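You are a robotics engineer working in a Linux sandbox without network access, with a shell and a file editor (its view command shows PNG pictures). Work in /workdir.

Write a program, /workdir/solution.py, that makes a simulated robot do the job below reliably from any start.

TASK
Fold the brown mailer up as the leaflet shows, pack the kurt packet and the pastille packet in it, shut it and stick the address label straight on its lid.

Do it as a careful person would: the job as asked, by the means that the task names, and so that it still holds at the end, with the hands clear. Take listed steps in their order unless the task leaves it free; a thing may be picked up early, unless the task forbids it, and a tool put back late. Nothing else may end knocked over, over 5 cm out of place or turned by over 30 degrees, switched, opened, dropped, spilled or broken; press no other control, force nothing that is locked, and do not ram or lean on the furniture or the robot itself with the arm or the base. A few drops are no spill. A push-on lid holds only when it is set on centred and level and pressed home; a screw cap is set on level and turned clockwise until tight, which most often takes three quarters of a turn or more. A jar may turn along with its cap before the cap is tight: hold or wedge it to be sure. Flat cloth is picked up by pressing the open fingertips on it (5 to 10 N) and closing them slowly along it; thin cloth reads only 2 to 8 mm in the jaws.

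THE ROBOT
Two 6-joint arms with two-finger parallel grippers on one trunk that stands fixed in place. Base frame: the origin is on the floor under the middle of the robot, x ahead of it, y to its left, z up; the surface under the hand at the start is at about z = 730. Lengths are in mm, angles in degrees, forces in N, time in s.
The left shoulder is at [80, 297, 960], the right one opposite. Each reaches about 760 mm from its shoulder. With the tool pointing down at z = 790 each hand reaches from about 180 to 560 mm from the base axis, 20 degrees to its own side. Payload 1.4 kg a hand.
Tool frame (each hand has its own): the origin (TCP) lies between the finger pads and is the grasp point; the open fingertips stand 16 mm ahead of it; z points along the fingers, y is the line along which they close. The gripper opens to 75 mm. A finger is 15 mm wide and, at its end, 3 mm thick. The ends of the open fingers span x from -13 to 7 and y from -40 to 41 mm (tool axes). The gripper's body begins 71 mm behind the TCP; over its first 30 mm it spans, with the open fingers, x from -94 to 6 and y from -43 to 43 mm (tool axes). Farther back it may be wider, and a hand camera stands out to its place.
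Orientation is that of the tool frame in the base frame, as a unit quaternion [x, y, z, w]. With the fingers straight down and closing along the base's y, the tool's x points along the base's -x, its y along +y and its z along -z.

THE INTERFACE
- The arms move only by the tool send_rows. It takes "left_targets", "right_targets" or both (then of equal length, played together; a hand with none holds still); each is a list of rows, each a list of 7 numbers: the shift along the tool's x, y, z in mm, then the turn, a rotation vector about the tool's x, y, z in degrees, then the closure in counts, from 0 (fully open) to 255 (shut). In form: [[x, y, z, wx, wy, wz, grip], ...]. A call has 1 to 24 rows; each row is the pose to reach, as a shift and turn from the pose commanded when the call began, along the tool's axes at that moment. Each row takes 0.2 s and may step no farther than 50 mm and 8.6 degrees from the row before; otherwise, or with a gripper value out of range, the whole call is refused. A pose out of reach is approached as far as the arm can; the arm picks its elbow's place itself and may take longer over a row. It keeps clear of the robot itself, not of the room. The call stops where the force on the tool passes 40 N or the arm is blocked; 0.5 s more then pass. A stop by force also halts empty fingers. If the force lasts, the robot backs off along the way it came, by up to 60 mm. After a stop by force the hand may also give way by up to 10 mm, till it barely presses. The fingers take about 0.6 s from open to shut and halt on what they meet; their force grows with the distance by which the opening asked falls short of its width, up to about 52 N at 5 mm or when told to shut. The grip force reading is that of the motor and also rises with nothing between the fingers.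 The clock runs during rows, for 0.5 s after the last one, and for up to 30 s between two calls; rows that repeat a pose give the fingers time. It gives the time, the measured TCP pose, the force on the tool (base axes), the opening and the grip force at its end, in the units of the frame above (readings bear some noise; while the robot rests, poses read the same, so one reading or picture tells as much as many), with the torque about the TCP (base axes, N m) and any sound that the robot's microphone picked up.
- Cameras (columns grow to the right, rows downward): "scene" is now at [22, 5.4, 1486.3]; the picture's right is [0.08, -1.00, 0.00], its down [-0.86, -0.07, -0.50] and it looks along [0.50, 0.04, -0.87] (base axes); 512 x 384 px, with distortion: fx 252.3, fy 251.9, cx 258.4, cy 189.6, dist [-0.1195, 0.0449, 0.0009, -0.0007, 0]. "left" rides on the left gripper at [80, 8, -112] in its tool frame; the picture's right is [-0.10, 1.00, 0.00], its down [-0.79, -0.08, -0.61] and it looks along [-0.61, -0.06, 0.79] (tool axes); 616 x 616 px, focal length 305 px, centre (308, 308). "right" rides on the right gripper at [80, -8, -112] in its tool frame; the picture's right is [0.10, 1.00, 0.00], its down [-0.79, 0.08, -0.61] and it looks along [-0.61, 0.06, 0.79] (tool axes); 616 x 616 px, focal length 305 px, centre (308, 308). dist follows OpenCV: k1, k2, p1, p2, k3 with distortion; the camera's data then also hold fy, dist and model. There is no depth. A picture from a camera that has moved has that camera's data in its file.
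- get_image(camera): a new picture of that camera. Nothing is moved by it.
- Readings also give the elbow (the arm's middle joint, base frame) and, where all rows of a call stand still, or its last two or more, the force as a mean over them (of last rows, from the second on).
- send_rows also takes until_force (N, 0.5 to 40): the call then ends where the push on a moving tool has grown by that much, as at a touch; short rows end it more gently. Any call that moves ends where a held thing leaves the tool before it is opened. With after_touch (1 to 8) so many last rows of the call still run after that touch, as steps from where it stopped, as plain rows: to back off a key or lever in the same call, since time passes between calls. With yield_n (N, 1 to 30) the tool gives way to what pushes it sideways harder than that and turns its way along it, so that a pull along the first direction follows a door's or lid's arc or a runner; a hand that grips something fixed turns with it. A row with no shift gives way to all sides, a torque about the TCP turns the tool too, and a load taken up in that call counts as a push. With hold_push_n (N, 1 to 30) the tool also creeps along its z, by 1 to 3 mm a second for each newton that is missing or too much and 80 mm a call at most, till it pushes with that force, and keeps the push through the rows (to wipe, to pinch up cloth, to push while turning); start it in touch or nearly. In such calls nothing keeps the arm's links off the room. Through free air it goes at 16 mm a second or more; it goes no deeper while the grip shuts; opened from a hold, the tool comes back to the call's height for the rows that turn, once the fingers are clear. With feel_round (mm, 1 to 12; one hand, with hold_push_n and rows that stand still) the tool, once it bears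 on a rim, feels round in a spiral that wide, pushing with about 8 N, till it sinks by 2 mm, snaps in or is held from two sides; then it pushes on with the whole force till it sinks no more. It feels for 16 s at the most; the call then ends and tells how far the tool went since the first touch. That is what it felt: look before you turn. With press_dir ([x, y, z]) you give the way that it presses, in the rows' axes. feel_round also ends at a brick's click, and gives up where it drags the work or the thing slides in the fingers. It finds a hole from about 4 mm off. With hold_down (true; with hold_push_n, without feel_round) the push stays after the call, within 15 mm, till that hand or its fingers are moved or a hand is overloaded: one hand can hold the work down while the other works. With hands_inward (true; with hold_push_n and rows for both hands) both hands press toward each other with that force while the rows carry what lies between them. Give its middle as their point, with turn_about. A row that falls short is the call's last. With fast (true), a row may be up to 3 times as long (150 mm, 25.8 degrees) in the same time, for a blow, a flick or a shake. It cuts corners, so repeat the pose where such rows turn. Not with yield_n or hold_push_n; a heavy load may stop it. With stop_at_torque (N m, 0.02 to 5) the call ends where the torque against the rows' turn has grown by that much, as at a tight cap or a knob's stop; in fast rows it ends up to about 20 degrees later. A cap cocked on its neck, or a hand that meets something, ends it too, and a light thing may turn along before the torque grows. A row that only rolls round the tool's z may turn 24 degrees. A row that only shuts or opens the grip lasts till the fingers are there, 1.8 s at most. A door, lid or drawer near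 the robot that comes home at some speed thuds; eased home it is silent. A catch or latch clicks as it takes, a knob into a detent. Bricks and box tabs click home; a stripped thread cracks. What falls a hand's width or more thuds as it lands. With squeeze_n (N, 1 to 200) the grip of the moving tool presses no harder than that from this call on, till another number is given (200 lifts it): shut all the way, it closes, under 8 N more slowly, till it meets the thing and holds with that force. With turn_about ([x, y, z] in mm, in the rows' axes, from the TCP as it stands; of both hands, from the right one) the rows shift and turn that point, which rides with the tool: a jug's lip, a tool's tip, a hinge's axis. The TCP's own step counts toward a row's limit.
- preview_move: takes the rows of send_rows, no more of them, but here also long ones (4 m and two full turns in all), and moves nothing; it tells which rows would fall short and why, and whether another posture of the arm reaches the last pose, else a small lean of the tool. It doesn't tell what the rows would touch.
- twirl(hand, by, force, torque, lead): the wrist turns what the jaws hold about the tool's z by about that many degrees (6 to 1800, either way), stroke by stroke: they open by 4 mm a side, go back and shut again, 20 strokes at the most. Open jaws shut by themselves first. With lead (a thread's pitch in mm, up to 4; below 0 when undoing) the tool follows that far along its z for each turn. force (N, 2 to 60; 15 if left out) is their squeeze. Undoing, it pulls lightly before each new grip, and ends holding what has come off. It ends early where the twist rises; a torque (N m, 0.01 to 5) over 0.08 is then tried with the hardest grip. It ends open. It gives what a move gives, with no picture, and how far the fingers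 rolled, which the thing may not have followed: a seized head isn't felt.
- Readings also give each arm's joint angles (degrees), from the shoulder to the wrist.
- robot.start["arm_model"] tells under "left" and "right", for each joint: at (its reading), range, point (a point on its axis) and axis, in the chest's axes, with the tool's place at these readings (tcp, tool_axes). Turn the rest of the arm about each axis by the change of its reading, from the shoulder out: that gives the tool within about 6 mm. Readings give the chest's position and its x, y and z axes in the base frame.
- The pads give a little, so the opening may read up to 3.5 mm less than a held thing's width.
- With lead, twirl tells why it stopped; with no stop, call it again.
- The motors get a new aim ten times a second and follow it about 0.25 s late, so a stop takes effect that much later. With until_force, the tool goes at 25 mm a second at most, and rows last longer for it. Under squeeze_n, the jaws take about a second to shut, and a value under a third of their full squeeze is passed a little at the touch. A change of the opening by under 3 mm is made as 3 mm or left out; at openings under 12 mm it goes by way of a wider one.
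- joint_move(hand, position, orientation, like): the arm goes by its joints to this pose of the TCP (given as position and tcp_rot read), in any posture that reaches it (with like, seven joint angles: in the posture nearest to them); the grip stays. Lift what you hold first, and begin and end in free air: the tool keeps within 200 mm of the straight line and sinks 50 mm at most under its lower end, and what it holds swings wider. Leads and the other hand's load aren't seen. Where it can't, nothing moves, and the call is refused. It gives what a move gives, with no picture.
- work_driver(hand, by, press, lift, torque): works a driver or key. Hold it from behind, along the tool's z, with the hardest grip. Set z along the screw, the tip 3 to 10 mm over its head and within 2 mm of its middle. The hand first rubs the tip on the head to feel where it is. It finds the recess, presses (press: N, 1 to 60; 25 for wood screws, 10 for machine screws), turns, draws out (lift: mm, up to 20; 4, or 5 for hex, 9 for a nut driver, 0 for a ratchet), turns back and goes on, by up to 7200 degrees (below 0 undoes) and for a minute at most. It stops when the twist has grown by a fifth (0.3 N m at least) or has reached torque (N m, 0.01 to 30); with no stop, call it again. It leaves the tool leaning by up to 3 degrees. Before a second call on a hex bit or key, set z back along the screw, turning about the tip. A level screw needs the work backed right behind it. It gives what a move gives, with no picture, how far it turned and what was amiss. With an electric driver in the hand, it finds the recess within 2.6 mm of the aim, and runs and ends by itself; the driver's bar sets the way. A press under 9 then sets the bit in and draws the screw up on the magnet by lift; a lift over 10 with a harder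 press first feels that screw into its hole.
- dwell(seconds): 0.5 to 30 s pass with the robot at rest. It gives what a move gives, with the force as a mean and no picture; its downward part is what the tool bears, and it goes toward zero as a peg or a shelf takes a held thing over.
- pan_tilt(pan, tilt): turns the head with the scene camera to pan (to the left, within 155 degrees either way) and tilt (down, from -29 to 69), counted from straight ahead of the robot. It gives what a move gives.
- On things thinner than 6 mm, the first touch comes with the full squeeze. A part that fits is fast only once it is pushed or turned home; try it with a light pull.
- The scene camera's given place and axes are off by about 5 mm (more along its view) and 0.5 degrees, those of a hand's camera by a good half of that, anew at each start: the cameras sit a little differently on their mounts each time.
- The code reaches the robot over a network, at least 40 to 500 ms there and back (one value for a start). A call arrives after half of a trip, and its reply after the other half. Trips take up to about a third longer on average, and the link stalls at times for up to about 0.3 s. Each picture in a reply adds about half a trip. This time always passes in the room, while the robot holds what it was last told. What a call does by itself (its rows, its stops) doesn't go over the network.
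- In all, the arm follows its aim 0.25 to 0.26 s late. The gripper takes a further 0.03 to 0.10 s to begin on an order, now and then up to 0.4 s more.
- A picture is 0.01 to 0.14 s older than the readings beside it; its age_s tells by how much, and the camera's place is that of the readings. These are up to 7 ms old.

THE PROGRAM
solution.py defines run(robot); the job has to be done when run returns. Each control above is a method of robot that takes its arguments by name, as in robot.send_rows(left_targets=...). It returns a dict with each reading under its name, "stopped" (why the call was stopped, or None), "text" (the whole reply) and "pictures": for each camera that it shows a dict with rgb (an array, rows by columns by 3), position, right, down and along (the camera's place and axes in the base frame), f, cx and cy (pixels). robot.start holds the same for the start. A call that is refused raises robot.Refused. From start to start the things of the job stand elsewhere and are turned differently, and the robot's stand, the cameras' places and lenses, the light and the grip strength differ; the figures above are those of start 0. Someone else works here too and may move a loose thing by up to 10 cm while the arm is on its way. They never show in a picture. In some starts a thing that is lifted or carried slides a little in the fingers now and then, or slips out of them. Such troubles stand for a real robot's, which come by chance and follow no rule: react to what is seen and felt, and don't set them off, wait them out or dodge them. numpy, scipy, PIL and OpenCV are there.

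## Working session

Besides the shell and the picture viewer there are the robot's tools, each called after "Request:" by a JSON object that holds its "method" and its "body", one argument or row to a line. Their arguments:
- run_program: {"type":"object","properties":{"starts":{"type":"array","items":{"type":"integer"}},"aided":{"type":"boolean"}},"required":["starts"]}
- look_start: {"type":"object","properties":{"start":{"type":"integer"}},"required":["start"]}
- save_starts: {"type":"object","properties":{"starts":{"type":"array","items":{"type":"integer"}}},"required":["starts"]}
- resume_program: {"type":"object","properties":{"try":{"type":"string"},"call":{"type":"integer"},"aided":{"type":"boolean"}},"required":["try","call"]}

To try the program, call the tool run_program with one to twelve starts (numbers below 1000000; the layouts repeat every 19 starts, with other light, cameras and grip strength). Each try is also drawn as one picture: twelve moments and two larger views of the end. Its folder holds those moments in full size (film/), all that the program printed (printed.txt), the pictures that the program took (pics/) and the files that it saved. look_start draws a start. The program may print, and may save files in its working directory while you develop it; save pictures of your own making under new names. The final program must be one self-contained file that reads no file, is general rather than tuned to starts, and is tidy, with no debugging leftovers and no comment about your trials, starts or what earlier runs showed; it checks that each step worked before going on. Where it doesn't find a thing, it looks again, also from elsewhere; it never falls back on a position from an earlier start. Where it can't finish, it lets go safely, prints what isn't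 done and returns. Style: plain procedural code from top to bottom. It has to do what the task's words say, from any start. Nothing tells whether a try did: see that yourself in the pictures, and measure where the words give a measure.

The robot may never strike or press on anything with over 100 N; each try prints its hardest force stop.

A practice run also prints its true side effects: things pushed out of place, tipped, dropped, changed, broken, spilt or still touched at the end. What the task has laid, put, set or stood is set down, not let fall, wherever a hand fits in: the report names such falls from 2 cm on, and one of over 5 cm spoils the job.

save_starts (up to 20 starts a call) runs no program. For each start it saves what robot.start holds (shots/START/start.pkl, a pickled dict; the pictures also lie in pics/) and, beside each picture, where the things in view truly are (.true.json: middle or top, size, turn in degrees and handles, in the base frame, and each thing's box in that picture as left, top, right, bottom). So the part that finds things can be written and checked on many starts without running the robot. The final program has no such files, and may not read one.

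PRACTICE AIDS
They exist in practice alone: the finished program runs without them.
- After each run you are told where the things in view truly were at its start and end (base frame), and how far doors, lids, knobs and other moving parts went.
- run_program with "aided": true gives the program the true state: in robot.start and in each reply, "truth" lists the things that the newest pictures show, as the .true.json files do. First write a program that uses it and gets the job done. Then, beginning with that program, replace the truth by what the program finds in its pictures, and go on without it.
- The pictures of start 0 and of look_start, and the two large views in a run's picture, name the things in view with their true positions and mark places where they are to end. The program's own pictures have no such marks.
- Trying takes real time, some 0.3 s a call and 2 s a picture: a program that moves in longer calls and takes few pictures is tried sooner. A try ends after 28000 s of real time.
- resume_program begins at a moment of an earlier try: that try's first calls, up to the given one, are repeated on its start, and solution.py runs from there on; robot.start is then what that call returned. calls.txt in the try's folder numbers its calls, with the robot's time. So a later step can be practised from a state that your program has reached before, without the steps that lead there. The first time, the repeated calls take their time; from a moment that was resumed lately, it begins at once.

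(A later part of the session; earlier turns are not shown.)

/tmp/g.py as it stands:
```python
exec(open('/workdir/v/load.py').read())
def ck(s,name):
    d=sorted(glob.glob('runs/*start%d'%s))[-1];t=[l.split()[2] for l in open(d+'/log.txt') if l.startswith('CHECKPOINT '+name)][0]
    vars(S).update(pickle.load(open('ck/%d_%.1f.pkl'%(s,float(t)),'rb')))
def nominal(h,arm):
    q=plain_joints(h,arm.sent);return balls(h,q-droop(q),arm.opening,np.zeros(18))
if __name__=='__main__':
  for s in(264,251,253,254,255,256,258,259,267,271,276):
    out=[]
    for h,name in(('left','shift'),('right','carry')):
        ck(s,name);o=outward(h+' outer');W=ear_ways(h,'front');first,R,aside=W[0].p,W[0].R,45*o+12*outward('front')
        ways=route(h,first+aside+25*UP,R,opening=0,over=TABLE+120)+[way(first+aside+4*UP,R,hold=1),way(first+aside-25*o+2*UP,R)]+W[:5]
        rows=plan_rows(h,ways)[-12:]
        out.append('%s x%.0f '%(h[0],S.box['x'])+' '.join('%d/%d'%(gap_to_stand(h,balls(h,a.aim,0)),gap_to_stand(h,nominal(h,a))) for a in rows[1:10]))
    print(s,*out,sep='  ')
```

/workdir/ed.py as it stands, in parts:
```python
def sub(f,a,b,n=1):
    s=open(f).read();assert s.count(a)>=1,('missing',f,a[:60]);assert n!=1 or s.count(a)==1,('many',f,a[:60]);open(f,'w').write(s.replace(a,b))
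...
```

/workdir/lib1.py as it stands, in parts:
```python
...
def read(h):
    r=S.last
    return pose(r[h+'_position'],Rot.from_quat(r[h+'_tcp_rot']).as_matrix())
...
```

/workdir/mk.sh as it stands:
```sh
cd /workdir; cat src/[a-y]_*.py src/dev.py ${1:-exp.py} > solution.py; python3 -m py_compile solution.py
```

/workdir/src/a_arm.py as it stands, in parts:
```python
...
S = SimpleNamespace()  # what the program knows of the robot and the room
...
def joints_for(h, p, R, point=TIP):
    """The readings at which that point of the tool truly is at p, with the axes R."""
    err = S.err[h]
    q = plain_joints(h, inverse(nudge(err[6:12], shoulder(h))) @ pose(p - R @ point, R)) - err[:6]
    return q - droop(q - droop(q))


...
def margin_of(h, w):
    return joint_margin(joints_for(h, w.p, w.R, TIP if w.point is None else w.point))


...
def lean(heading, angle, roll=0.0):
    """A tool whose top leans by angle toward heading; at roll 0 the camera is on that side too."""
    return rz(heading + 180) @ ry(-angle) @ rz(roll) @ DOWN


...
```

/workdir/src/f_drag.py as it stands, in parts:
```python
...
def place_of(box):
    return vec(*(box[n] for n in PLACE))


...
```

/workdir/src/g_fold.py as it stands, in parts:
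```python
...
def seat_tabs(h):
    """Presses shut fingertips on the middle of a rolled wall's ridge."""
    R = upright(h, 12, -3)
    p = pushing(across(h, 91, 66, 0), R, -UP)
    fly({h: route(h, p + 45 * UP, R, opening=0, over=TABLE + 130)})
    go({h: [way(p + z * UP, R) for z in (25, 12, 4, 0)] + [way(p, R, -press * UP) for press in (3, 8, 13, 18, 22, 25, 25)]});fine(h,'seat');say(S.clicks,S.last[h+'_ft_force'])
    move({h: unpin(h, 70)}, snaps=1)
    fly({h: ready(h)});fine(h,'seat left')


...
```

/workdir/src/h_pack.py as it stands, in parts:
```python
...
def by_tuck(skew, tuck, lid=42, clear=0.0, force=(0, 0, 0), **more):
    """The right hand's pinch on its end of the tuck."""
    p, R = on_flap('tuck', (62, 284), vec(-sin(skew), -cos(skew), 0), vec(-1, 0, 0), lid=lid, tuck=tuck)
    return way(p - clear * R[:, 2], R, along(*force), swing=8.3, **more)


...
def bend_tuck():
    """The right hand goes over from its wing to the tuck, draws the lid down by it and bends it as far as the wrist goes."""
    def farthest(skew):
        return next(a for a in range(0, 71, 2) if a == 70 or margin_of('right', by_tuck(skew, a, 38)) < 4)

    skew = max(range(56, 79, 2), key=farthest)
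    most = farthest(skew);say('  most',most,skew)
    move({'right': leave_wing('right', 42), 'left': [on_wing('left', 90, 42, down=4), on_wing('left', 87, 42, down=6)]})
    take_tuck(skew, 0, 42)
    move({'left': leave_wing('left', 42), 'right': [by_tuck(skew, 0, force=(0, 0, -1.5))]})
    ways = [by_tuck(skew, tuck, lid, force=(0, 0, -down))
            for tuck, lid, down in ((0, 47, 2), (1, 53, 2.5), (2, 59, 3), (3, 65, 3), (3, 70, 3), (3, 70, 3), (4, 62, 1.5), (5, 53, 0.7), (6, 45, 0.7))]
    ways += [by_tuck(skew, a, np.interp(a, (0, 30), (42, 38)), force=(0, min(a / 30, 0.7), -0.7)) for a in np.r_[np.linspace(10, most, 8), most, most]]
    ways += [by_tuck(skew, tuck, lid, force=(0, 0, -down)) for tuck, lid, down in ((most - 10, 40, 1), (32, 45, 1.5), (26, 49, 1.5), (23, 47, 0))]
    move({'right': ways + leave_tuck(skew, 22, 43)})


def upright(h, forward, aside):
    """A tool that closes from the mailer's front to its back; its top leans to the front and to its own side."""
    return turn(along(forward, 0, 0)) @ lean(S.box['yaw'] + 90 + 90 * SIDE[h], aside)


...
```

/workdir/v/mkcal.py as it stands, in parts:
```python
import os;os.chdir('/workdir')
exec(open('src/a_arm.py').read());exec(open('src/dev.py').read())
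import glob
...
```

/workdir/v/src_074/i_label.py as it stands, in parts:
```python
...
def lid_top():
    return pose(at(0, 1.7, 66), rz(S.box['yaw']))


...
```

```bash
cd /workdir; cat > /tmp/t2.py <<'E'
exec(open('/tmp/g.py').read().split("if __name__")[0])
for s in (251,255,256,259,271):
    ck(s,'pack')
    def farthest(skew): return next(a for a in range(0, 71, 2) if a == 70 or margin_of('right', by_tuck(skew, a, 38)) < 4)
    skew = max(range(56, 79, 2), key=farthest);print(s,place_of(S.box),skew,farthest(skew))
    for lid in (42,60,66,70,74):
        print('  ',lid,[(t,round(margin_of('right',by_tuck(skew,t,lid)))) for t in (-10,-5,0,5,10,20,30)],joints_for('right',by_tuck(skew,0,lid).p,by_tuck(skew,0,lid).R))
E
python3 /tmp/t2.py; sed -n '/^def press_label/,/^def /p' src/i_label.py
```

```text
251 [462.8  36.4 -89.7] 74 56
   42 [(-10, 2), (-5, 4), (0, 6), (5, 8), (10, 10), (20, 15), (30, 19)] [ 14.7  39.1 123.4 -42.1  29.4 112.1]
   60 [(-10, 9), (-5, 11), (0, 13), (5, 15), (10, 11), (20, 3), (30, -5)] [ 15.9  46.8 131.4 -68.7  32.3 104.7]
   66 [(-10, 11), (-5, 14), (0, 11), (5, 7), (10, 3), (20, -5), (30, -12)] [ 16.3  50.9 132.3 -77.1  33.  102. ]
   70 [(-10, 13), (-5, 10), (0, 6), (5, 2), (10, -2), (20, -10), (30, -16)] [ 16.4  53.9 132.4 -82.4  33.4 100.1]
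   74 [(-10, 9), (-5, 5), (0, 1), (5, -3), (10, -7), (20, -14), (30, -20)] [ 16.6  57.1 132.1 -87.4  33.8  98.1]
255 [464.6  37.  -88.6] 72 50
   42 [(-10, 3), (-5, 5), (0, 7), (5, 9), (10, 11), (20, 15), (30, 15)] [ 14.2  36.2 125.9 -42.7  28.3 111.1]
   60 [(-10, 9), (-5, 11), (0, 13), (5, 12), (10, 7), (20, -2), (30, -11)] [ 15.4  44.6 134.7 -71.6  31.2 104.7]
   66 [(-10, 11), (-5, 12), (0, 7), (5, 3), (10, -2), (20, -11), (30, -18)] [ 15.8  49.  135.7 -80.8  32.  102.2]
   70 [(-10, 11), (-5, 6), (0, 1), (5, -3), (10, -7), (20, -16), (30, -23)] [ 16.   52.4 135.8 -86.6  32.4 100.5]
   74 [(-10, 5), (-5, 0), (0, -4), (5, -8), (10, -13), (20, -20), (30, -27)] [ 16.1  55.8 135.4 -92.1  32.8  98.8]
256 [467.9  37.8 -90.7] 74 54
   42 [(-10, 3), (-5, 5), (0, 8), (5, 10), (10, 12), (20, 17), (30, 16)] [ 13.2  38.7 124.6 -45.5  25.8 110.4]
   60 [(-10, 10), (-5, 13), (0, 15), (5, 12), (10, 8), (20, 0), (30, -8)] [ 14.5  46.6 132.4 -71.8  28.7 102.7]
   66 [(-10, 13), (-5, 12), (0, 8), (5, 4), (10, 0), (20, -8), (30, -15)] [ 14.8  50.7 133.3 -80.1  29.5  99.9]
   70 [(-10, 11), (-5, 7), (0, 3), (5, -1), (10, -5), (20, -12), (30, -19)] [ 15.   53.7 133.3 -85.3  29.9  97.9]
   74 [(-10, 6), (-5, 2), (0, -2), (5, -6), (10, -10), (20, -17), (30, -23)] [ 15.2  56.9 133.  -90.3  30.3  95.9]
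259 [467.9  38.8 -90. ] 68 48
   42 [(-10, 3), (-5, 5), (0, 6), (5, 8), (10, 10), (20, 14), (30, 15)] [ 14.   32.9 128.6 -40.1  33.3 111.6]
   60 [(-10, 8), (-5, 10), (0, 12), (5, 11), (10, 6), (20, -4), (30, -14)] [ 15.5  42.  138.4 -71.4  36.7 105.6]
   66 [(-10, 11), (-5, 12), (0, 7), (5, 1), (10, -4), (20, -13), (30, -22)] [ 15.9  47.1 139.5 -81.5  37.6 103.2]
   70 [(-10, 11), (-5, 5), (0, 0), (5, -5), (10, -10), (20, -19), (30, -27)] [ 16.2  50.9 139.7 -87.9  38.2 101.6]
   74 [(-10, 4), (-5, -1), (0, -6), (5, -11), (10, -15), (20, -24), (30, -31)] [ 16.4  54.9 139.3 -94.   38.6  99.8]
271 [463.4  39.4 -90.2] 76 54
   42 [(-10, 2), (-5, 4), (0, 7), (5, 9), (10, 12), (20, 17), (30, 15)] [ 14.2  40.9 123.5 -49.8  26.5 111.3]
   60 [(-10, 10), (-5, 13), (0, 14), (5, 10), (10, 7), (20, 0), (30, -7)] [ 15.5  48.6 130.4 -74.   29.5 102.6]
   66 [(-10, 13), (-5, 10), (0, 6), (5, 3), (10, 0), (20, -7), (30, -13)] [ 15.9  52.4 131.1 -81.5  30.2  99.4]
   70 [(-10, 9), (-5, 5), (0, 2), (5, -2), (10, -5), (20, -11), (30, -17)] [ 16.1  55.2 131.1 -86.3  30.7  97.3]
   74 [(-10, 4), (-5, 1), (0, -3), (5, -6), (10, -9), (20, -15), (30, -21)] [ 16.3  58.2 130.7 -90.8  31.1  95.1]
def press_label():
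    """Dabs the label down along both of its sides."""
    R, lid = lean(S.box['yaw'] - 90, 15), lid_top()
    fly({'left': route('left', apply(lid, (0, 40, 30)), R, opening=52, over=TABLE + 120)})
    ways = []
    for y in (40, 20, 0, -20, -40):
        down = pin(apply(lid, (0, y - 6, 0)), R, 10)
        ways += down + unpin_from(down[-1], 14)
    move({'left': ways + [way(ways[-1].p + 50 * UP, R)]})


def unpin_from(pressed, rise=60):
```

```bash
cd /workdir; cat > /tmp/e1.py <<'E'
import sys;sys.path.insert(0,'/workdir')
from ed import *
A,F,G,H,J,I='src/a_arm.py','src/f_drag.py','src/g_fold.py','src/h_pack.py','src/j_run.py','src/i_label.py'
sub(H,"((0, 47, 2), (1, 53, 2.5), (2, 59, 3), (3, 65, 3), (3, 70, 3), (3, 70, 3), (4, 62, 1.5), (5, 53, 0.7), (6, 45, 0.7))",
      "((0, 47, 2), (0, 53, 2.5), (-1, 59, 3), (-2, 64, 3), (-3, 68, 3), (-3, 68, 3), (0, 61, 1.5), (3, 53, 0.7), (6, 45, 0.7))")
sub(I,"R, lid = lean(S.box['yaw'] - 90, 15), lid_top()","R, lid = lean(S.box['yaw'] - 90, 22), lid_top()")
sub(G,"upright(h, 12, -3)","upright(h, 16, -3)")
E
python3 /tmp/e1.py; sh mk.sh; sh mocks.sh 1 7 >/dev/null; for s in 1 7; do echo == $s; grep "GRAZE\|beyond\|GAVE\|Error\|most" /tmp/mock_$s.txt | grep -v "friction.* \(2[0-9]\|3[0-4]\) \[\|backed\|raise_front\|done" | cut -c1-150; tail -1 /tmp/mock_$s.txt; done; cat src/i_label.py
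```

```text
== 1
  GRAZE feeder t76 cal gap 16 at [  49. -237.   89.]
  GRAZE feeder t78 cal gap 21 at [  41. -241.   96.]
  GRAZE move t153 left raise_back [409.2  -2.8  -4.5] -35 row 12 ball 15 tuck
  GRAZE move t171 left slide_to [409.2  -2.8  -4.5] -12 row 15 ball 12 tuck
  GRAZE friction t248 fly left 35 [ 3. 63. 45. 61. 45.  9.] fold_ears
  GRAZE move t545 right lay_label [463.  40. -90.] 1 row 4 ball 9 right top
  GRAZE move t554 right lay_label [463.  40. -90.] 1 row 0 ball 9 right outer
mock ok: 585 s, 228 calls, 92 pictures
== 7
  GRAZE feeder t66 cal gap 15 at [ -18. -256.   90.]
  GRAZE feeder t69 cal gap 19 at [ -17. -252.   93.]
  GRAZE move t144 left raise_back [410.7 -15.3  -3.8] -35 row 12 ball 15 tuck
  GRAZE move t162 left slide_to [410.7 -15.3  -3.8] -12 row 15 ball 12 tuck
  GRAZE friction t239 fly left 35 [ 3. 63. 45. 61. 45.  9.] fold_ears
mock ok: 575 s, 224 calls, 90 pictures


# ---------------------------------------------------------------- the label

FREE = 79  # so much of the label's length stands out of the pinch


def on_label(T, grip, y, z, slope, opening=0.0, pull=0.0, **more):
    """A pinch for the near end of a label that lies at T; its lower fingertip is at (y, z), and the fingers slope so."""
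    M = T[:3, :3] @ rx(-slope)
    R = tool(M @ vec(-sin(grip.skew), cos(grip.skew), 0), grip.camera * M[:, 2])
    return way(apply(T, (0, y, z)), R, -pull * T[:3, 1], opening=opening, point=(-1, -grip.camera * opening / 2, 16), swing=8.3, **more)


def scoop(T, grip):
    """Ways that bring the lower finger up under the label's overhang and shut the other on it."""
    y, z, a = -50 + 14 * cos(grip.slope), -14 * sin(grip.slope), grip.slope
    ways = [on_label(T, grip, y - gap * sin(a) - back, z - gap * cos(a), a, 66) for gap, back in ((16, 18), (16, 0), (8, 0), (0, 0))]
    ways += [on_label(T, grip, y + 6 * sin(a), z + 6 * cos(a), a, 56)]
    return ways + [on_label(T, grip, -35, 3, a, opening) for opening in (44, 32, 20, 10, 0, 0, 0)]


def peel(T, grip):
    return [on_label(T, grip, -35 + 0.5 * s, 3 + 0.87 * s, np.interp(s, (0, 40), (grip.slope, 60))) for s in (6, 16, 26, 36, 46, 58, 70, 82, 96, 112, 130, 130, 130)]


def spare_for(w):
    q = joints_for('right', w.p, w.R, w.point)
    return min(4 * (joint_margin(q) - 3), gap_to_stand('right', balls('right', q, w.opening)) - 8)


def label_grip(T, lid):
    """The flattest and straightest pinch that the right hand can make both at the feeder and on the lid."""
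    def cost(grip):
        spare = min(map(spare_for, scoop(T, grip)[::3] + peel(T, grip)[::4] + [on_label(lid, grip, -36, 4, 32, 10), on_label(lid, grip, -5, 70, 50)]))
        return grip.slope + 0.3 * abs(grip.skew) + 4 * max(0, 5 - spare)

    return min((SimpleNamespace(camera=camera, skew=skew, slope=slope)
                for camera in (1, -1) for skew in range(-20, 46, 5) for slope in range(30, 76, 5)), key=cost)


def take_label():
    """Pinches the label's overhang and peels it off the feeder."""
    label = seek('label', 'right')
    T = pose(label.top, rz(label.yaw))
    grip = label_grip(T, lid_top());say('  label', label.top, label.yaw, grip, truth().get('address label'))
    ways = scoop(T, grip)
    fly({'right': route('right', ways[0].p + 60 * UP, ways[0].R, opening=66, point=ways[0].point, over=TABLE + 150)})
    move({'right': [way(ways[0].p + 20 * UP, ways[0].R)] + ways[:1] * 2});lab('before')
    move({'right': ways[1:5]+ways[4:5]});lab('scooped')
    move({'right': ways[5:]});lab('pinched')
    move({'right': peel(T, grip)});lab('peeled')
    return grip


def lay_label(grip):
    """Sets the label's far end on the lid and lays it down; the left hand holds it there while the pinch lets go."""
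    def swung_down(angle, above=0.0, **more):
        return on_label(lid, grip, 50 - FREE * cos(angle), FREE * sin(angle) + above, 32, **more)

    def dab(y, press=6):
        return pin(apply(lid, (0, y, 0)), pressing, press)

    lid = lid_top()
    pressing, first, near = upright('left', 0, 30), swung_down(37, 35), 50 - FREE
    fly({'right': route('right', first.p, first.R, point=first.point, over=lid[2, 3] + 125) + [way(first.p, first.R, hold=2)],
         'left': route('left', apply(lid, (-75, 30, 75)), upright('left', 8, 12), opening=0)});lab('over')
    move({'right': [swung_down(37, above) for above in (20, 10, 5, 2, 2)], 'left': [way(apply(lid, (-60, 40, 60)), pressing)]})
    move({'right': [swung_down(a, 3) for a in (31, 24, 17, 10, 4)] + [swung_down(0, 4, pull=0.5, hold=1)]});lab('laid')
    move({'left': [way(apply(lid, (-10, 38, 30)), pressing)] + dab(38) + [way(apply(lid, (0, 38, 12)), pressing)] + dab(16)
          + [way(apply(lid, (0, 16, 12)), pressing)] + dab(-6, 8)})
    move({'right': [on_label(lid, grip, near, 4, 32, opening) for opening in (8, 14, 14)]
          + [on_label(lid, grip, near - y, 4, 32, 14) for y in (7, 15, 25, 40)] + [on_label(lid, grip, near - 75, 40, 32, 14)]});lab('left go')
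    move({'left': unpin('left', 15) + dab(-35) + unpin_from(dab(-35)[-1])})


def press_label():
    """Dabs the label down along both of its sides."""
    R, lid = lean(S.box['yaw'] - 90, 22), lid_top()
    fly({'left': route('left', apply(lid, (0, 40, 30)), R, opening=52, over=TABLE + 120)})
    ways = []
    for y in (40, 20, 0, -20, -40):
        down = pin(apply(lid, (0, y - 6, 0)), R, 10)
        ways += down + unpin_from(down[-1], 14)
    move({'left': ways + [way(ways[-1].p + 50 * UP, R)]})


def unpin_from(pressed, rise=60):
    return [way(pressed.p, pressed.R, pressed.force / 3), way(pressed.p + 10 * UP, pressed.R), way(pressed.p + rise * UP, pressed.R)]


def lid_top():
    return pose(at(0, 1.7, 66), rz(S.box['yaw']))


def label_shows():
    """Whether the middle of the lid is much paler than its sides."""
    view = take_view('scene')
    middle, sides = (np.nanmedian(sample(view.red, pixels(view, camera_pose(view), apply(lid_top(), [(x, y, 0) for x in xs for y in range(-40, 41, 5)]))))
                     for xs in (range(-25, 26, 5), (-75, -70, -65, 65, 70, 75)));say('  label shows',middle,sides)
    return middle < sides - 0.25
```

```bash
cd /workdir; sh mk.sh; cp -r src v/src_075; cp solution.py v/sol_075.py
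```

```text
(no output)
```

Request:
{"method": "run_program", "body": {
  "starts": [279,280,281,282,283,284,285,286,287,288,290,295],
  "aided": true
}}

```text
start 279: the program ran to its end; ended at 741 s after 399 calls; force stops 0; side effects: none; picture: runs/075_start279/film.png
truly, at the start (base frame, mm): brown mailer middle [391.0, -179.0, 731.0], turned 32.0 degrees; kurt packet middle [415.0, 165.0, 740.0], turned 116.0 degrees; brown mailer inside top [389.0, -176.0, 733.0], turned 32.0 degrees; pastille packet middle [408.0, 401.0, 739.0], turned 174.0 degrees; address label middle [277.0, -508.0, 805.0], turned -86.0 degrees; brown mailer left outer wall middle [281.0, -249.0, 731.0], turned to 0.0 degrees (shut 90.0, open 0.0); brown mailer back wall middle [339.0, -98.0, 731.0], turned to -0.0 degrees (shut 90.0, open 0.0); brown mailer left back ear middle [236.0, -166.0, 731.0], turned to 0.0 degrees (shut 90.0, open 0.0); brown mailer left wall top middle [252.0, -267.0, 731.0], turned to 0.0 degrees (shut 90.0, open 0.0); brown mailer front wall middle [442.0, -259.0, 731.0], turned to 0.0 degrees (shut 90.0, open 0.0); brown mailer left front ear middle [337.0, -325.0, 731.0], turned to -0.0 degrees (shut 90.0, open 0.0); brown mailer tuck flap middle [241.0, 57.0, 731.0], turned to -0.0 degrees (shut 90.0, open 0.0); brown mailer left inner wall middle [223.0, -286.0, 731.0], turned to 0.0 degrees (shut 90.0, open 0.0); brown mailer lid middle [289.0, -19.0, 731.0], turned to -0.0 degrees (shut 90.0, open 0.0); brown mailer right outer wall middle [501.0, -109.0, 731.0], turned to 0.0 degrees (shut 90.0, open 0.0); brown mailer right lid wing middle [382.0, 41.0, 731.0], turned to 0.0 degrees (shut 90.0, open 0.0)
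truly, at the end (base frame, mm): brown mailer middle [440.0, 50.0, 731.0], turned -85.0 degrees; kurt packet middle [448.0, 79.0, 743.0], turned 94.0 degrees; pastille packet middle [453.0, 13.0, 742.0], turned 94.0 degrees; address label middle [277.0, -508.0, 805.0], turned -86.0 degrees; brown mailer left wall top middle [431.0, 145.0, 794.0], turned to 91.7 degrees (shut 90.0, open 0.0); brown mailer right wall top middle [449.0, -44.0, 794.0], turned to 91.9 degrees (shut 90.0, open 0.0); brown mailer left lid wing middle [427.0, 137.0, 791.0], turned to 88.6 degrees (shut 90.0, open 0.0); brown mailer right lid wing middle [443.0, -37.0, 791.0], turned to 88.6 degrees (shut 90.0, open 0.0); brown mailer left outer wall middle [431.0, 149.0, 763.0], turned to 89.6 degrees (shut 90.0, open 0.0); brown mailer right outer wall middle [449.0, -48.0, 763.0], turned to 89.6 degrees (shut 90.0, open 0.0); brown mailer lid middle [443.0, 51.0, 813.0], turned to 71.3 degrees (shut 90.0, open 0.0); brown mailer tuck flap middle [358.0, 43.0, 821.0], turned to 40.6 degrees (shut 90.0, open 0.0); brown mailer front wall middle [377.0, 44.0, 763.0], turned to 91.2 degrees (shut 90.0, open 0.0); brown mailer back wall middle [503.0, 56.0, 763.0], turned to 91.2 degrees (shut 90.0, open 0.0); label feeder middle [310.0, -506.0, 767.0], turned -86.0 degrees; leaflet middle [789.0, 326.0, 863.0], turned -95.0 degrees
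truly, parts that move: brown mailer left outer wall turns from 90 (shut) to 0 (open) degrees: 0 at the start, -0.5 to 90.4 on the way, 89.6 at the end; brown mailer back wall turns from 90 (shut) to 0 (open) degrees: -0 at the start, -0 to 91.2 on the way, 91.2 at the end; brown mailer left back ear turns from 90 (shut) to 0 (open) degrees: 0 at the start, 0 to 90 on the way, 89.6 at the end; brown mailer left wall top turns from 90 (shut) to 0 (open) degrees: 0 at the start, -0.1 to 99.3 on the way, 91.7 at the end; brown mailer front wall turns from 90 (shut) to 0 (open) degrees: 0 at the start, 0 to 95 on the way, 91.2 at the end; brown mailer left front ear turns from 90 (shut) to 0 (open) degrees: -0 at the start, -1.3 to 90 on the way, 89.6 at the end; brown mailer tuck flap turns from 90 (shut) to 0 (open) degrees: -0 at the start, -1.9 to 93.8 on the way, 40.6 at the end; brown mailer left inner wall turns from 90 (shut) to 0 (open) degrees: 0 at the start, 0 to 100.3 on the way, 87.4 at the end

start 280: the program ran to its end; ended at 820 s after 393 calls; force stops 1, the hardest at 40 N; side effects: none; picture: runs/075_start280/film.png
truly, at the start (base frame, mm): brown mailer middle [331.0, -115.0, 731.0], turned -107.0 degrees; kurt packet middle [355.0, 296.0, 740.0], turned 173.0 degrees; brown mailer inside top [335.0, -117.0, 733.0], turned -107.0 degrees; pastille packet middle [527.0, 162.0, 739.0], turned 154.0 degrees; address label middle [358.0, -437.0, 805.0], turned -60.0 degrees; brown mailer left inner wall middle [388.0, 75.0, 731.0], turned to 0.0 degrees (shut 90.0, open 0.0); brown mailer left front ear middle [276.0, 30.0, 731.0], turned to -0.0 degrees (shut 90.0, open 0.0); brown mailer left wall top middle [378.0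, 42.0, 731.0], turned to 0.0 degrees (shut 90.0, open 0.0); brown mailer left outer wall middle [368.0, 9.0, 731.0], turned to 0.0 degrees (shut 90.0, open 0.0); brown mailer right outer wall middle [294.0, -240.0, 731.0], turned to 0.0 degrees (shut 90.0, open 0.0); brown mailer right back ear middle [386.0, -261.0, 731.0], turned to 0.0 degrees (shut 90.0, open 0.0); brown mailer right wall top middle [284.0, -273.0, 731.0], turned to 0.0 degrees (shut 90.0, open 0.0); brown mailer back wall middle [423.0, -143.0, 731.0], turned to -0.0 degrees (shut 90.0, open 0.0); brown mailer right inner wall middle [274.0, -306.0, 731.0], turned to 0.0 degrees (shut 90.0, open 0.0); brown mailer right front ear middle [206.0, -207.0, 731.0], turned to -0.0 degrees (shut 90.0, open 0.0); brown mailer left back ear middle [457.0, -24.0, 731.0], turned to 0.0 degrees (shut 90.0, open 0.0)
truly, at the end (base frame, mm): brown mailer middle [439.0, 51.0, 731.0], turned -85.0 degrees; address label middle [358.0, -437.0, 805.0], turned -60.0 degrees; brown mailer lid middle [441.0, 51.0, 805.0], turned to 80.1 degrees (shut 90.0, open 0.0); brown mailer tuck flap middle [379.0, 46.0, 787.0], turned to 97.9 degrees (shut 90.0, open 0.0); brown mailer left wall top middle [431.0, 146.0, 794.0], turned to 91.4 degrees (shut 90.0, open 0.0); brown mailer left lid wing middle [428.0, 138.0, 782.0], turned to 88.7 degrees (shut 90.0, open 0.0); brown mailer left outer wall middle [430.0, 149.0, 763.0], turned to 89.6 degrees (shut 90.0, open 0.0); brown mailer front wall middle [376.0, 45.0, 763.0], turned to 90.3 degrees (shut 90.0, open 0.0); brown mailer right wall top middle [448.0, -44.0, 794.0], turned to 92.1 degrees (shut 90.0, open 0.0); brown mailer back wall middle [503.0, 57.0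, 763.0], turned to 90.3 degrees (shut 90.0, open 0.0); leaflet middle [732.0, 398.0, 863.0], turned -97.0 degrees
truly, parts that move: brown mailer left inner wall turns from 90 (shut) to 0 (open) degrees: 0 at the start, 0 to 109.1 on the way, 88 at the end; brown mailer left front ear turns from 90 (shut) to 0 (open) degrees: -0 at the start, -1.3 to 90 on the way, 89.6 at the end; brown mailer left wall top turns from 90 (shut) to 0 (open) degrees: 0 at the start, 0 to 96.3 on the way, 91.4 at the end; brown mailer left outer wall turns from 90 (shut) to 0 (open) degrees: 0 at the start, -0.5 to 90.4 on the way, 89.6 at the end; brown mailer right outer wall turns from 90 (shut) to 0 (open) degrees: 0 at the start, -0.3 to 90.4 on the way, 89.6 at the end; brown mailer right back ear turns from 90 (shut) to 0 (open) degrees: 0 at the start, 0 to 93.5 on the way, 89.6 at the end; brown mailer right wall top turns from 90 (shut) to 0 (open) degrees: 0 at the start, -0.4 to 98.6 on the way, 92.1 at the end; brown mailer back wall turns from 90 (shut) to 0 (open) degrees: -0 at the start, -0 to 91.2 on the way, 90.3 at the end

start 281: the program ran to its end; ended at 651 s after 391 calls; force stops 2, the hardest at 40 N; side effects: none; picture: runs/075_start281/film.png
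truly, at the start (base frame, mm): brown mailer middle [391.0, -62.0, 731.0], turned 131.0 degrees; kurt packet middle [325.0, 248.0, 740.0], turned 111.0 degrees; brown mailer inside top [388.0, -65.0, 733.0], turned 131.0 degrees; pastille packet middle [374.0, 454.0, 739.0], turned -32.0 degrees; address label middle [295.0, -416.0, 805.0], turned -111.0 degrees; brown mailer back wall middle [319.0, -125.0, 731.0], turned to -0.0 degrees (shut 90.0, open 0.0); brown mailer lid middle [248.0, -187.0, 731.0], turned to -0.0 degrees (shut 90.0, open 0.0); brown mailer right front ear middle [380.0, 93.0, 731.0], turned to -0.0 degrees (shut 90.0, open 0.0); brown mailer right back ear middle [238.0, -31.0, 731.0], turned to 0.0 degrees (shut 90.0, open 0.0); brown mailer left back ear middle [401.0, -217.0, 731.0], turned to 0.0 degrees (shut 90.0, open 0.0); brown mailer right inner wall middle [260.0, 88.0, 731.0], turned to 0.0 degrees (shut 90.0, open 0.0); brown mailer right lid wing middle [174.0, -104.0, 731.0], turned to 0.0 degrees (shut 90.0, open 0.0); brown mailer right wall top middle [282.0, 62.0, 731.0], turned to 0.0 degrees (shut 90.0, open 0.0); brown mailer left lid wing middle [320.0, -271.0, 731.0], turned to 0.0 degrees (shut 90.0, open 0.0); brown mailer right outer wall middle [305.0, 36.0, 731.0], turned to 0.0 degrees (shut 90.0, open 0.0); brown mailer left outer wall middle [476.0, -160.0, 731.0], turned to 0.0 degrees (shut 90.0, open 0.0)
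truly, at the end (base frame, mm): address label middle [464.0, 43.0, 794.0], turned -90.0 degrees; label feeder middle [325.0, -428.0, 767.0], turned -111.0 degrees
truly, parts that move: brown mailer back wall turns from 90 (shut) to 0 (open) degrees: -0 at the start, -0 to 91.2 on the way, 90.8 at the end; brown mailer lid turns from 90 (shut) to 0 (open) degrees: -0 at the start, -2.8 to 91.3 on the way, 91.3 at the end; brown mailer right front ear turns from 90 (shut) to 0 (open) degrees: -0 at the start, -1.2 to 90 on the way, 89.6 at the end; brown mailer right back ear turns from 90 (shut) to 0 (open) degrees: 0 at the start, 0 to 92.7 on the way, 89.6 at the end; brown mailer left back ear turns from 90 (shut) to 0 (open) degrees: 0 at the start, 0 to 90 on the way, 89.6 at the end; brown mailer right inner wall turns from 90 (shut) to 0 (open) degrees: 0 at the start, -0.1 to 109.3 on the way, 86.2 at the end; brown mailer right lid wing turns from 90 (shut) to 0 (open) degrees: 0 at the start, -0.5 to 96 on the way, 89 at the end; brown mailer right wall top turns from 90 (shut) to 0 (open) degrees: 0 at the start, 0 to 99.5 on the way, 93.1 at the end

start 282: the program ran to its end; ended at 722 s after 376 calls; force stops 0; side effects: none; picture: runs/075_start282/film.png
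truly, at the start (base frame, mm): brown mailer middle [424.0, 29.0, 731.0], turned -109.0 degrees; kurt packet middle [562.0, 293.0, 740.0], turned 125.0 degrees; brown mailer inside top [427.0, 28.0, 733.0], turned -109.0 degrees; pastille packet middle [414.0, 303.0, 739.0], turned -20.0 degrees; address label middle [301.0, -404.0, 805.0], turned -74.0 degrees; brown mailer right front ear middle [294.0, -56.0, 731.0], turned to -0.0 degrees (shut 90.0, open 0.0); brown mailer left front ear middle [376.0, 177.0, 731.0], turned to -0.0 degrees (shut 90.0, open 0.0); brown mailer right outer wall middle [381.0, -93.0, 731.0], turned to 0.0 degrees (shut 90.0, open 0.0); brown mailer right wall top middle [369.0, -126.0, 731.0], turned to 0.0 degrees (shut 90.0, open 0.0); brown mailer right inner wall middle [358.0, -159.0, 731.0], turned to 0.0 degrees (shut 90.0, open 0.0); brown mailer left wall top middle [478.0, 185.0, 731.0], turned to 0.0 degrees (shut 90.0, open 0.0); brown mailer left outer wall middle [467.0, 152.0, 731.0], turned to 0.0 degrees (shut 90.0, open 0.0); brown mailer left inner wall middle [490.0, 217.0, 731.0], turned to 0.0 degrees (shut 90.0, open 0.0); brown mailer front wall middle [334.0, 61.0, 731.0], turned to 0.0 degrees (shut 90.0, open 0.0); brown mailer right back ear middle [472.0, -119.0, 731.0], turned to 0.0 degrees (shut 90.0, open 0.0); brown mailer back wall middle [514.0, -3.0, 731.0], turned to -0.0 degrees (shut 90.0, open 0.0)
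truly, at the end (base frame, mm): brown mailer middle [437.0, 53.0, 731.0], turned -86.0 degrees; address label middle [301.0, -404.0, 805.0], turned -74.0 degrees; brown mailer lid middle [440.0, 53.0, 813.0], turned to 71.7 degrees (shut 90.0, open 0.0); brown mailer tuck flap middle [355.0, 47.0, 820.0], turned to 39.5 degrees (shut 90.0, open 0.0); brown mailer left wall top middle [430.0, 148.0, 794.0], turned to 91.6 degrees (shut 90.0, open 0.0); brown mailer right lid wing middle [438.0, -35.0, 791.0], turned to 88.6 degrees (shut 90.0, open 0.0); brown mailer front wall middle [374.0, 48.0, 763.0], turned to 91.0 degrees (shut 90.0, open 0.0); brown mailer right wall top middle [444.0, -42.0, 794.0], turned to 91.6 degrees (shut 90.0, open 0.0); brown mailer left lid wing middle [426.0, 140.0, 791.0], turned to 88.6 degrees (shut 90.0, open 0.0); brown mailer left outer wall middle [430.0, 151.0, 763.0], turned to 89.6 degrees (shut 90.0, open 0.0); brown mailer back wall middle [500.0, 58.0, 763.0], turned to 91.2 degrees (shut 90.0, open 0.0); brown mailer right inner wall middle [444.0, -38.0, 763.0], turned to 87.7 degrees (shut 90.0, open 0.0); leaflet middle [764.0, 375.0, 863.0], turned -97.0 degrees
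truly, parts that move: brown mailer right front ear turns from 90 (shut) to 0 (open) degrees: -0 at the start, -1.1 to 90 on the way, 89.6 at the end; brown mailer left front ear turns from 90 (shut) to 0 (open) degrees: -0 at the start, -1.1 to 90 on the way, 89.6 at the end; brown mailer right outer wall turns from 90 (shut) to 0 (open) degrees: 0 at the start, -0.3 to 90.4 on the way, 89.6 at the end; brown mailer right wall top turns from 90 (shut) to 0 (open) degrees: 0 at the start, 0 to 99.6 on the way, 91.6 at the end; brown mailer right inner wall turns from 90 (shut) to 0 (open) degrees: 0 at the start, -0.1 to 104.8 on the way, 87.7 at the end; brown mailer left wall top turns from 90 (shut) to 0 (open) degrees: 0 at the start, -0.1 to 99.6 on the way, 91.6 at the end; brown mailer left outer wall turns from 90 (shut) to 0 (open) degrees: 0 at the start, -0.8 to 90.4 on the way, 89.6 at the end; brown mailer left inner wall turns from 90 (shut) to 0 (open) degrees: 0 at the start, -0.1 to 101.5 on the way, 87.5 at the end

start 283: the program ran to its end; ended at 525 s after 247 calls; force stops 0; side effects: none; picture: runs/075_start283/film.png
truly, at the start (base frame, mm): brown mailer middle [356.0, -79.0, 731.0], turned -56.0 degrees; kurt packet middle [273.0, 404.0, 740.0], turned 1.0 degrees; brown mailer inside top [359.0, -77.0, 733.0], turned -56.0 degrees; pastille packet middle [418.0, 266.0, 739.0], turned 55.0 degrees; address label middle [298.0, -365.0, 805.0], turned -120.0 degrees; brown mailer left back ear middle [366.0, 76.0, 731.0], turned to 0.0 degrees (shut 90.0, open 0.0); brown mailer left inner wall middle [246.0, 87.0, 731.0], turned to 0.0 degrees (shut 90.0, open 0.0); brown mailer left wall top middle [265.0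, 58.0, 731.0], turned to 0.0 degrees (shut 90.0, open 0.0); brown mailer right outer wall middle [428.0, -187.0, 731.0], turned to 0.0 degrees (shut 90.0, open 0.0); brown mailer front wall middle [277.0, -132.0, 731.0], turned to 0.0 degrees (shut 90.0, open 0.0); brown mailer right front ear middle [346.0, -234.0, 731.0], turned to -0.0 degrees (shut 90.0, open 0.0); brown mailer left outer wall middle [284.0, 29.0, 731.0], turned to 0.0 degrees (shut 90.0, open 0.0); brown mailer right wall top middle [447.0, -216.0, 731.0], turned to 0.0 degrees (shut 90.0, open 0.0); brown mailer left lid wing middle [453.0, 119.0, 731.0], turned to 0.0 degrees (shut 90.0, open 0.0); brown mailer back wall middle [435.0, -26.0, 731.0], turned to -0.0 degrees (shut 90.0, open 0.0); brown mailer right back ear middle [503.0, -130.0, 731.0], turned to 0.0 degrees (shut 90.0, open 0.0)
truly, at the end (base frame, mm): brown mailer middle [416.0, -99.0, 731.0], turned -96.0 degrees; kurt packet middle [273.0, 404.0, 740.0], turned 1.0 degrees; brown mailer inside top [420.0, -99.0, 733.0], turned -96.0 degrees; pastille packet middle [421.0, 374.0, 739.0], turned 86.0 degrees; address label middle [298.0, -365.0, 805.0], turned -120.0 degrees; label feeder middle [326.0, -381.0, 767.0], turned -120.0 degrees; brown mailer right inner wall middle [397.0, -294.0, 756.0], turned to 0.4 degrees (shut 90.0, open 0.0); brown mailer right wall top middle [400.0, -261.0, 747.0], turned to 0.3 degrees (shut 90.0, open 0.0); brown mailer right front ear middle [355.0, -200.0, 769.0], turned to 65.8 degrees (shut 90.0, open 0.0)
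truly, parts that move: brown mailer left back ear turns from 90 (shut) to 0 (open) degrees: 0 at the start, 0 to 94.4 on the way, 85.7 at the end; brown mailer left inner wall turns from 90 (shut) to 0 (open) degrees: 0 at the start, 0 to 119.5 on the way, 61.5 at the end; brown mailer left wall top turns from 90 (shut) to 0 (open) degrees: 0 at the start, 0 to 68.3 on the way, 30.1 at the end; brown mailer right outer wall turns from 90 (shut) to 0 (open) degrees: 0 at the start, -0.2 to 41.3 on the way, 13.7 at the end; brown mailer front wall turns from 90 (shut) to 0 (open) degrees: 0 at the start, 0 to 93.6 on the way, 67.7 at the end; brown mailer right front ear turns from 90 (shut) to 0 (open) degrees: -0 at the start, -1.2 to 90.8 on the way, 65.8 at the end; brown mailer left outer wall turns from 90 (shut) to 0 (open) degrees: 0 at the start, 0 to 90.4 on the way, 51.9 at the end; brown mailer right wall top turns from 90 (shut) to 0 (open) degrees: 0 at the start, -0.1 to 1.3 on the way, 0.3 at the end

start 284: the program ran to its end; ended at 859 s after 407 calls; force stops 2, the hardest at 40 N; side effects: none; picture: runs/075_start284/film.png
truly, at the start (base frame, mm): brown mailer middle [443.0, 67.0, 731.0], turned -123.0 degrees; kurt packet middle [291.0, 396.0, 740.0], turned -94.0 degrees; brown mailer inside top [446.0, 65.0, 733.0], turned -123.0 degrees; pastille packet middle [337.0, 253.0, 739.0], turned 94.0 degrees; address label middle [480.0, -373.0, 805.0], turned -71.0 degrees; brown mailer right inner wall middle [333.0, -99.0, 731.0], turned to 0.0 degrees (shut 90.0, open 0.0); brown mailer right wall top middle [352.0, -71.0, 731.0], turned to 0.0 degrees (shut 90.0, open 0.0); brown mailer right outer wall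 middle [371.0, -42.0, 731.0], turned to 0.0 degrees (shut 90.0, open 0.0); brown mailer right front ear middle [296.0, 15.0, 731.0], turned to -0.0 degrees (shut 90.0, open 0.0); brown mailer right back ear middle [453.0, -88.0, 731.0], turned to 0.0 degrees (shut 90.0, open 0.0); brown mailer front wall middle [363.0, 119.0, 731.0], turned to 0.0 degrees (shut 90.0, open 0.0); brown mailer right lid wing middle [541.0, -130.0, 731.0], turned to 0.0 degrees (shut 90.0, open 0.0); brown mailer back wall middle [522.0, 14.0, 731.0], turned to -0.0 degrees (shut 90.0, open 0.0); brown mailer left front ear middle [432.0, 222.0, 731.0], turned to -0.0 degrees (shut 90.0, open 0.0); brown mailer lid middle [601.0, -37.0, 731.0], turned to -0.0 degrees (shut 90.0, open 0.0); brown mailer left outer wall middle [514.0, 175.0, 731.0], turned to 0.0 degrees (shut 90.0, open 0.0)
truly, at the end (base frame, mm): brown mailer middle [449.0, 42.0, 731.0], turned -81.0 degrees; pastille packet middle [460.0, 7.0, 742.0], turned 100.0 degrees; address label middle [480.0, -373.0, 805.0], turned -71.0 degrees; brown mailer tuck flap middle [380.0, 32.0, 849.0], turned to 50.3 degrees (shut 90.0, open 0.0); brown mailer left wall top middle [435.0, 137.0, 794.0], turned to 90.5 degrees (shut 90.0, open 0.0); brown mailer left lid wing middle [433.0, 129.0, 807.0], turned to 88.2 degrees (shut 90.0, open 0.0); brown mailer left outer wall middle [435.0, 140.0, 763.0], turned to 89.6 degrees (shut 90.0, open 0.0); brown mailer left inner wall middle [436.0, 133.0, 763.0], turned to 88.9 degrees (shut 90.0, open 0.0); brown mailer front wall middle [387.0, 33.0, 763.0], turned to 90.8 degrees (shut 90.0, open 0.0); brown mailer back wall middle [513.0, 52.0, 763.0], turned to 90.2 degrees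 (shut 90.0, open 0.0); brown mailer lid middle [459.0, 44.0, 826.0], turned to 59.2 degrees (shut 90.0, open 0.0); brown mailer right wall top middle [464.0, -52.0, 794.0], turned to 90.5 degrees (shut 90.0, open 0.0); brown mailer right inner wall middle [463.0, -48.0, 763.0], turned to 88.8 degrees (shut 90.0, open 0.0); brown mailer right outer wall middle [464.0, -55.0, 763.0], turned to 89.6 degrees (shut 90.0, open 0.0); leaflet middle [720.0, 339.0, 863.0], turned -75.0 degrees
truly, parts that move: brown mailer right inner wall turns from 90 (shut) to 0 (open) degrees: 0 at the start, -0.2 to 108.9 on the way, 88.8 at the end; brown mailer right wall top turns from 90 (shut) to 0 (open) degrees: 0 at the start, -0.2 to 99.5 on the way, 90.5 at the end; brown mailer right outer wall turns from 90 (shut) to 0 (open) degrees: 0 at the start, -0.9 to 90.4 on the way, 89.6 at the end; brown mailer right front ear turns from 90 (shut) to 0 (open) degrees: -0 at the start, -0.3 to 90 on the way, 89.6 at the end; brown mailer right back ear turns from 90 (shut) to 0 (open) degrees: 0 at the start, 0 to 93.2 on the way, 89.6 at the end; brown mailer front wall turns from 90 (shut) to 0 (open) degrees: 0 at the start, 0 to 92.6 on the way, 90.8 at the end; brown mailer right lid wing turns from 90 (shut) to 0 (open) degrees: 0 at the start, -1.5 to 100.2 on the way, 88.2 at the end; brown mailer back wall turns from 90 (shut) to 0 (open) degrees: -0 at the start, -0 to 91.2 on the way, 90.2 at the end

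start 285: the program ran to its end; ended at 700 s after 377 calls; force stops 0; side effects: none; picture: runs/075_start285/film.png
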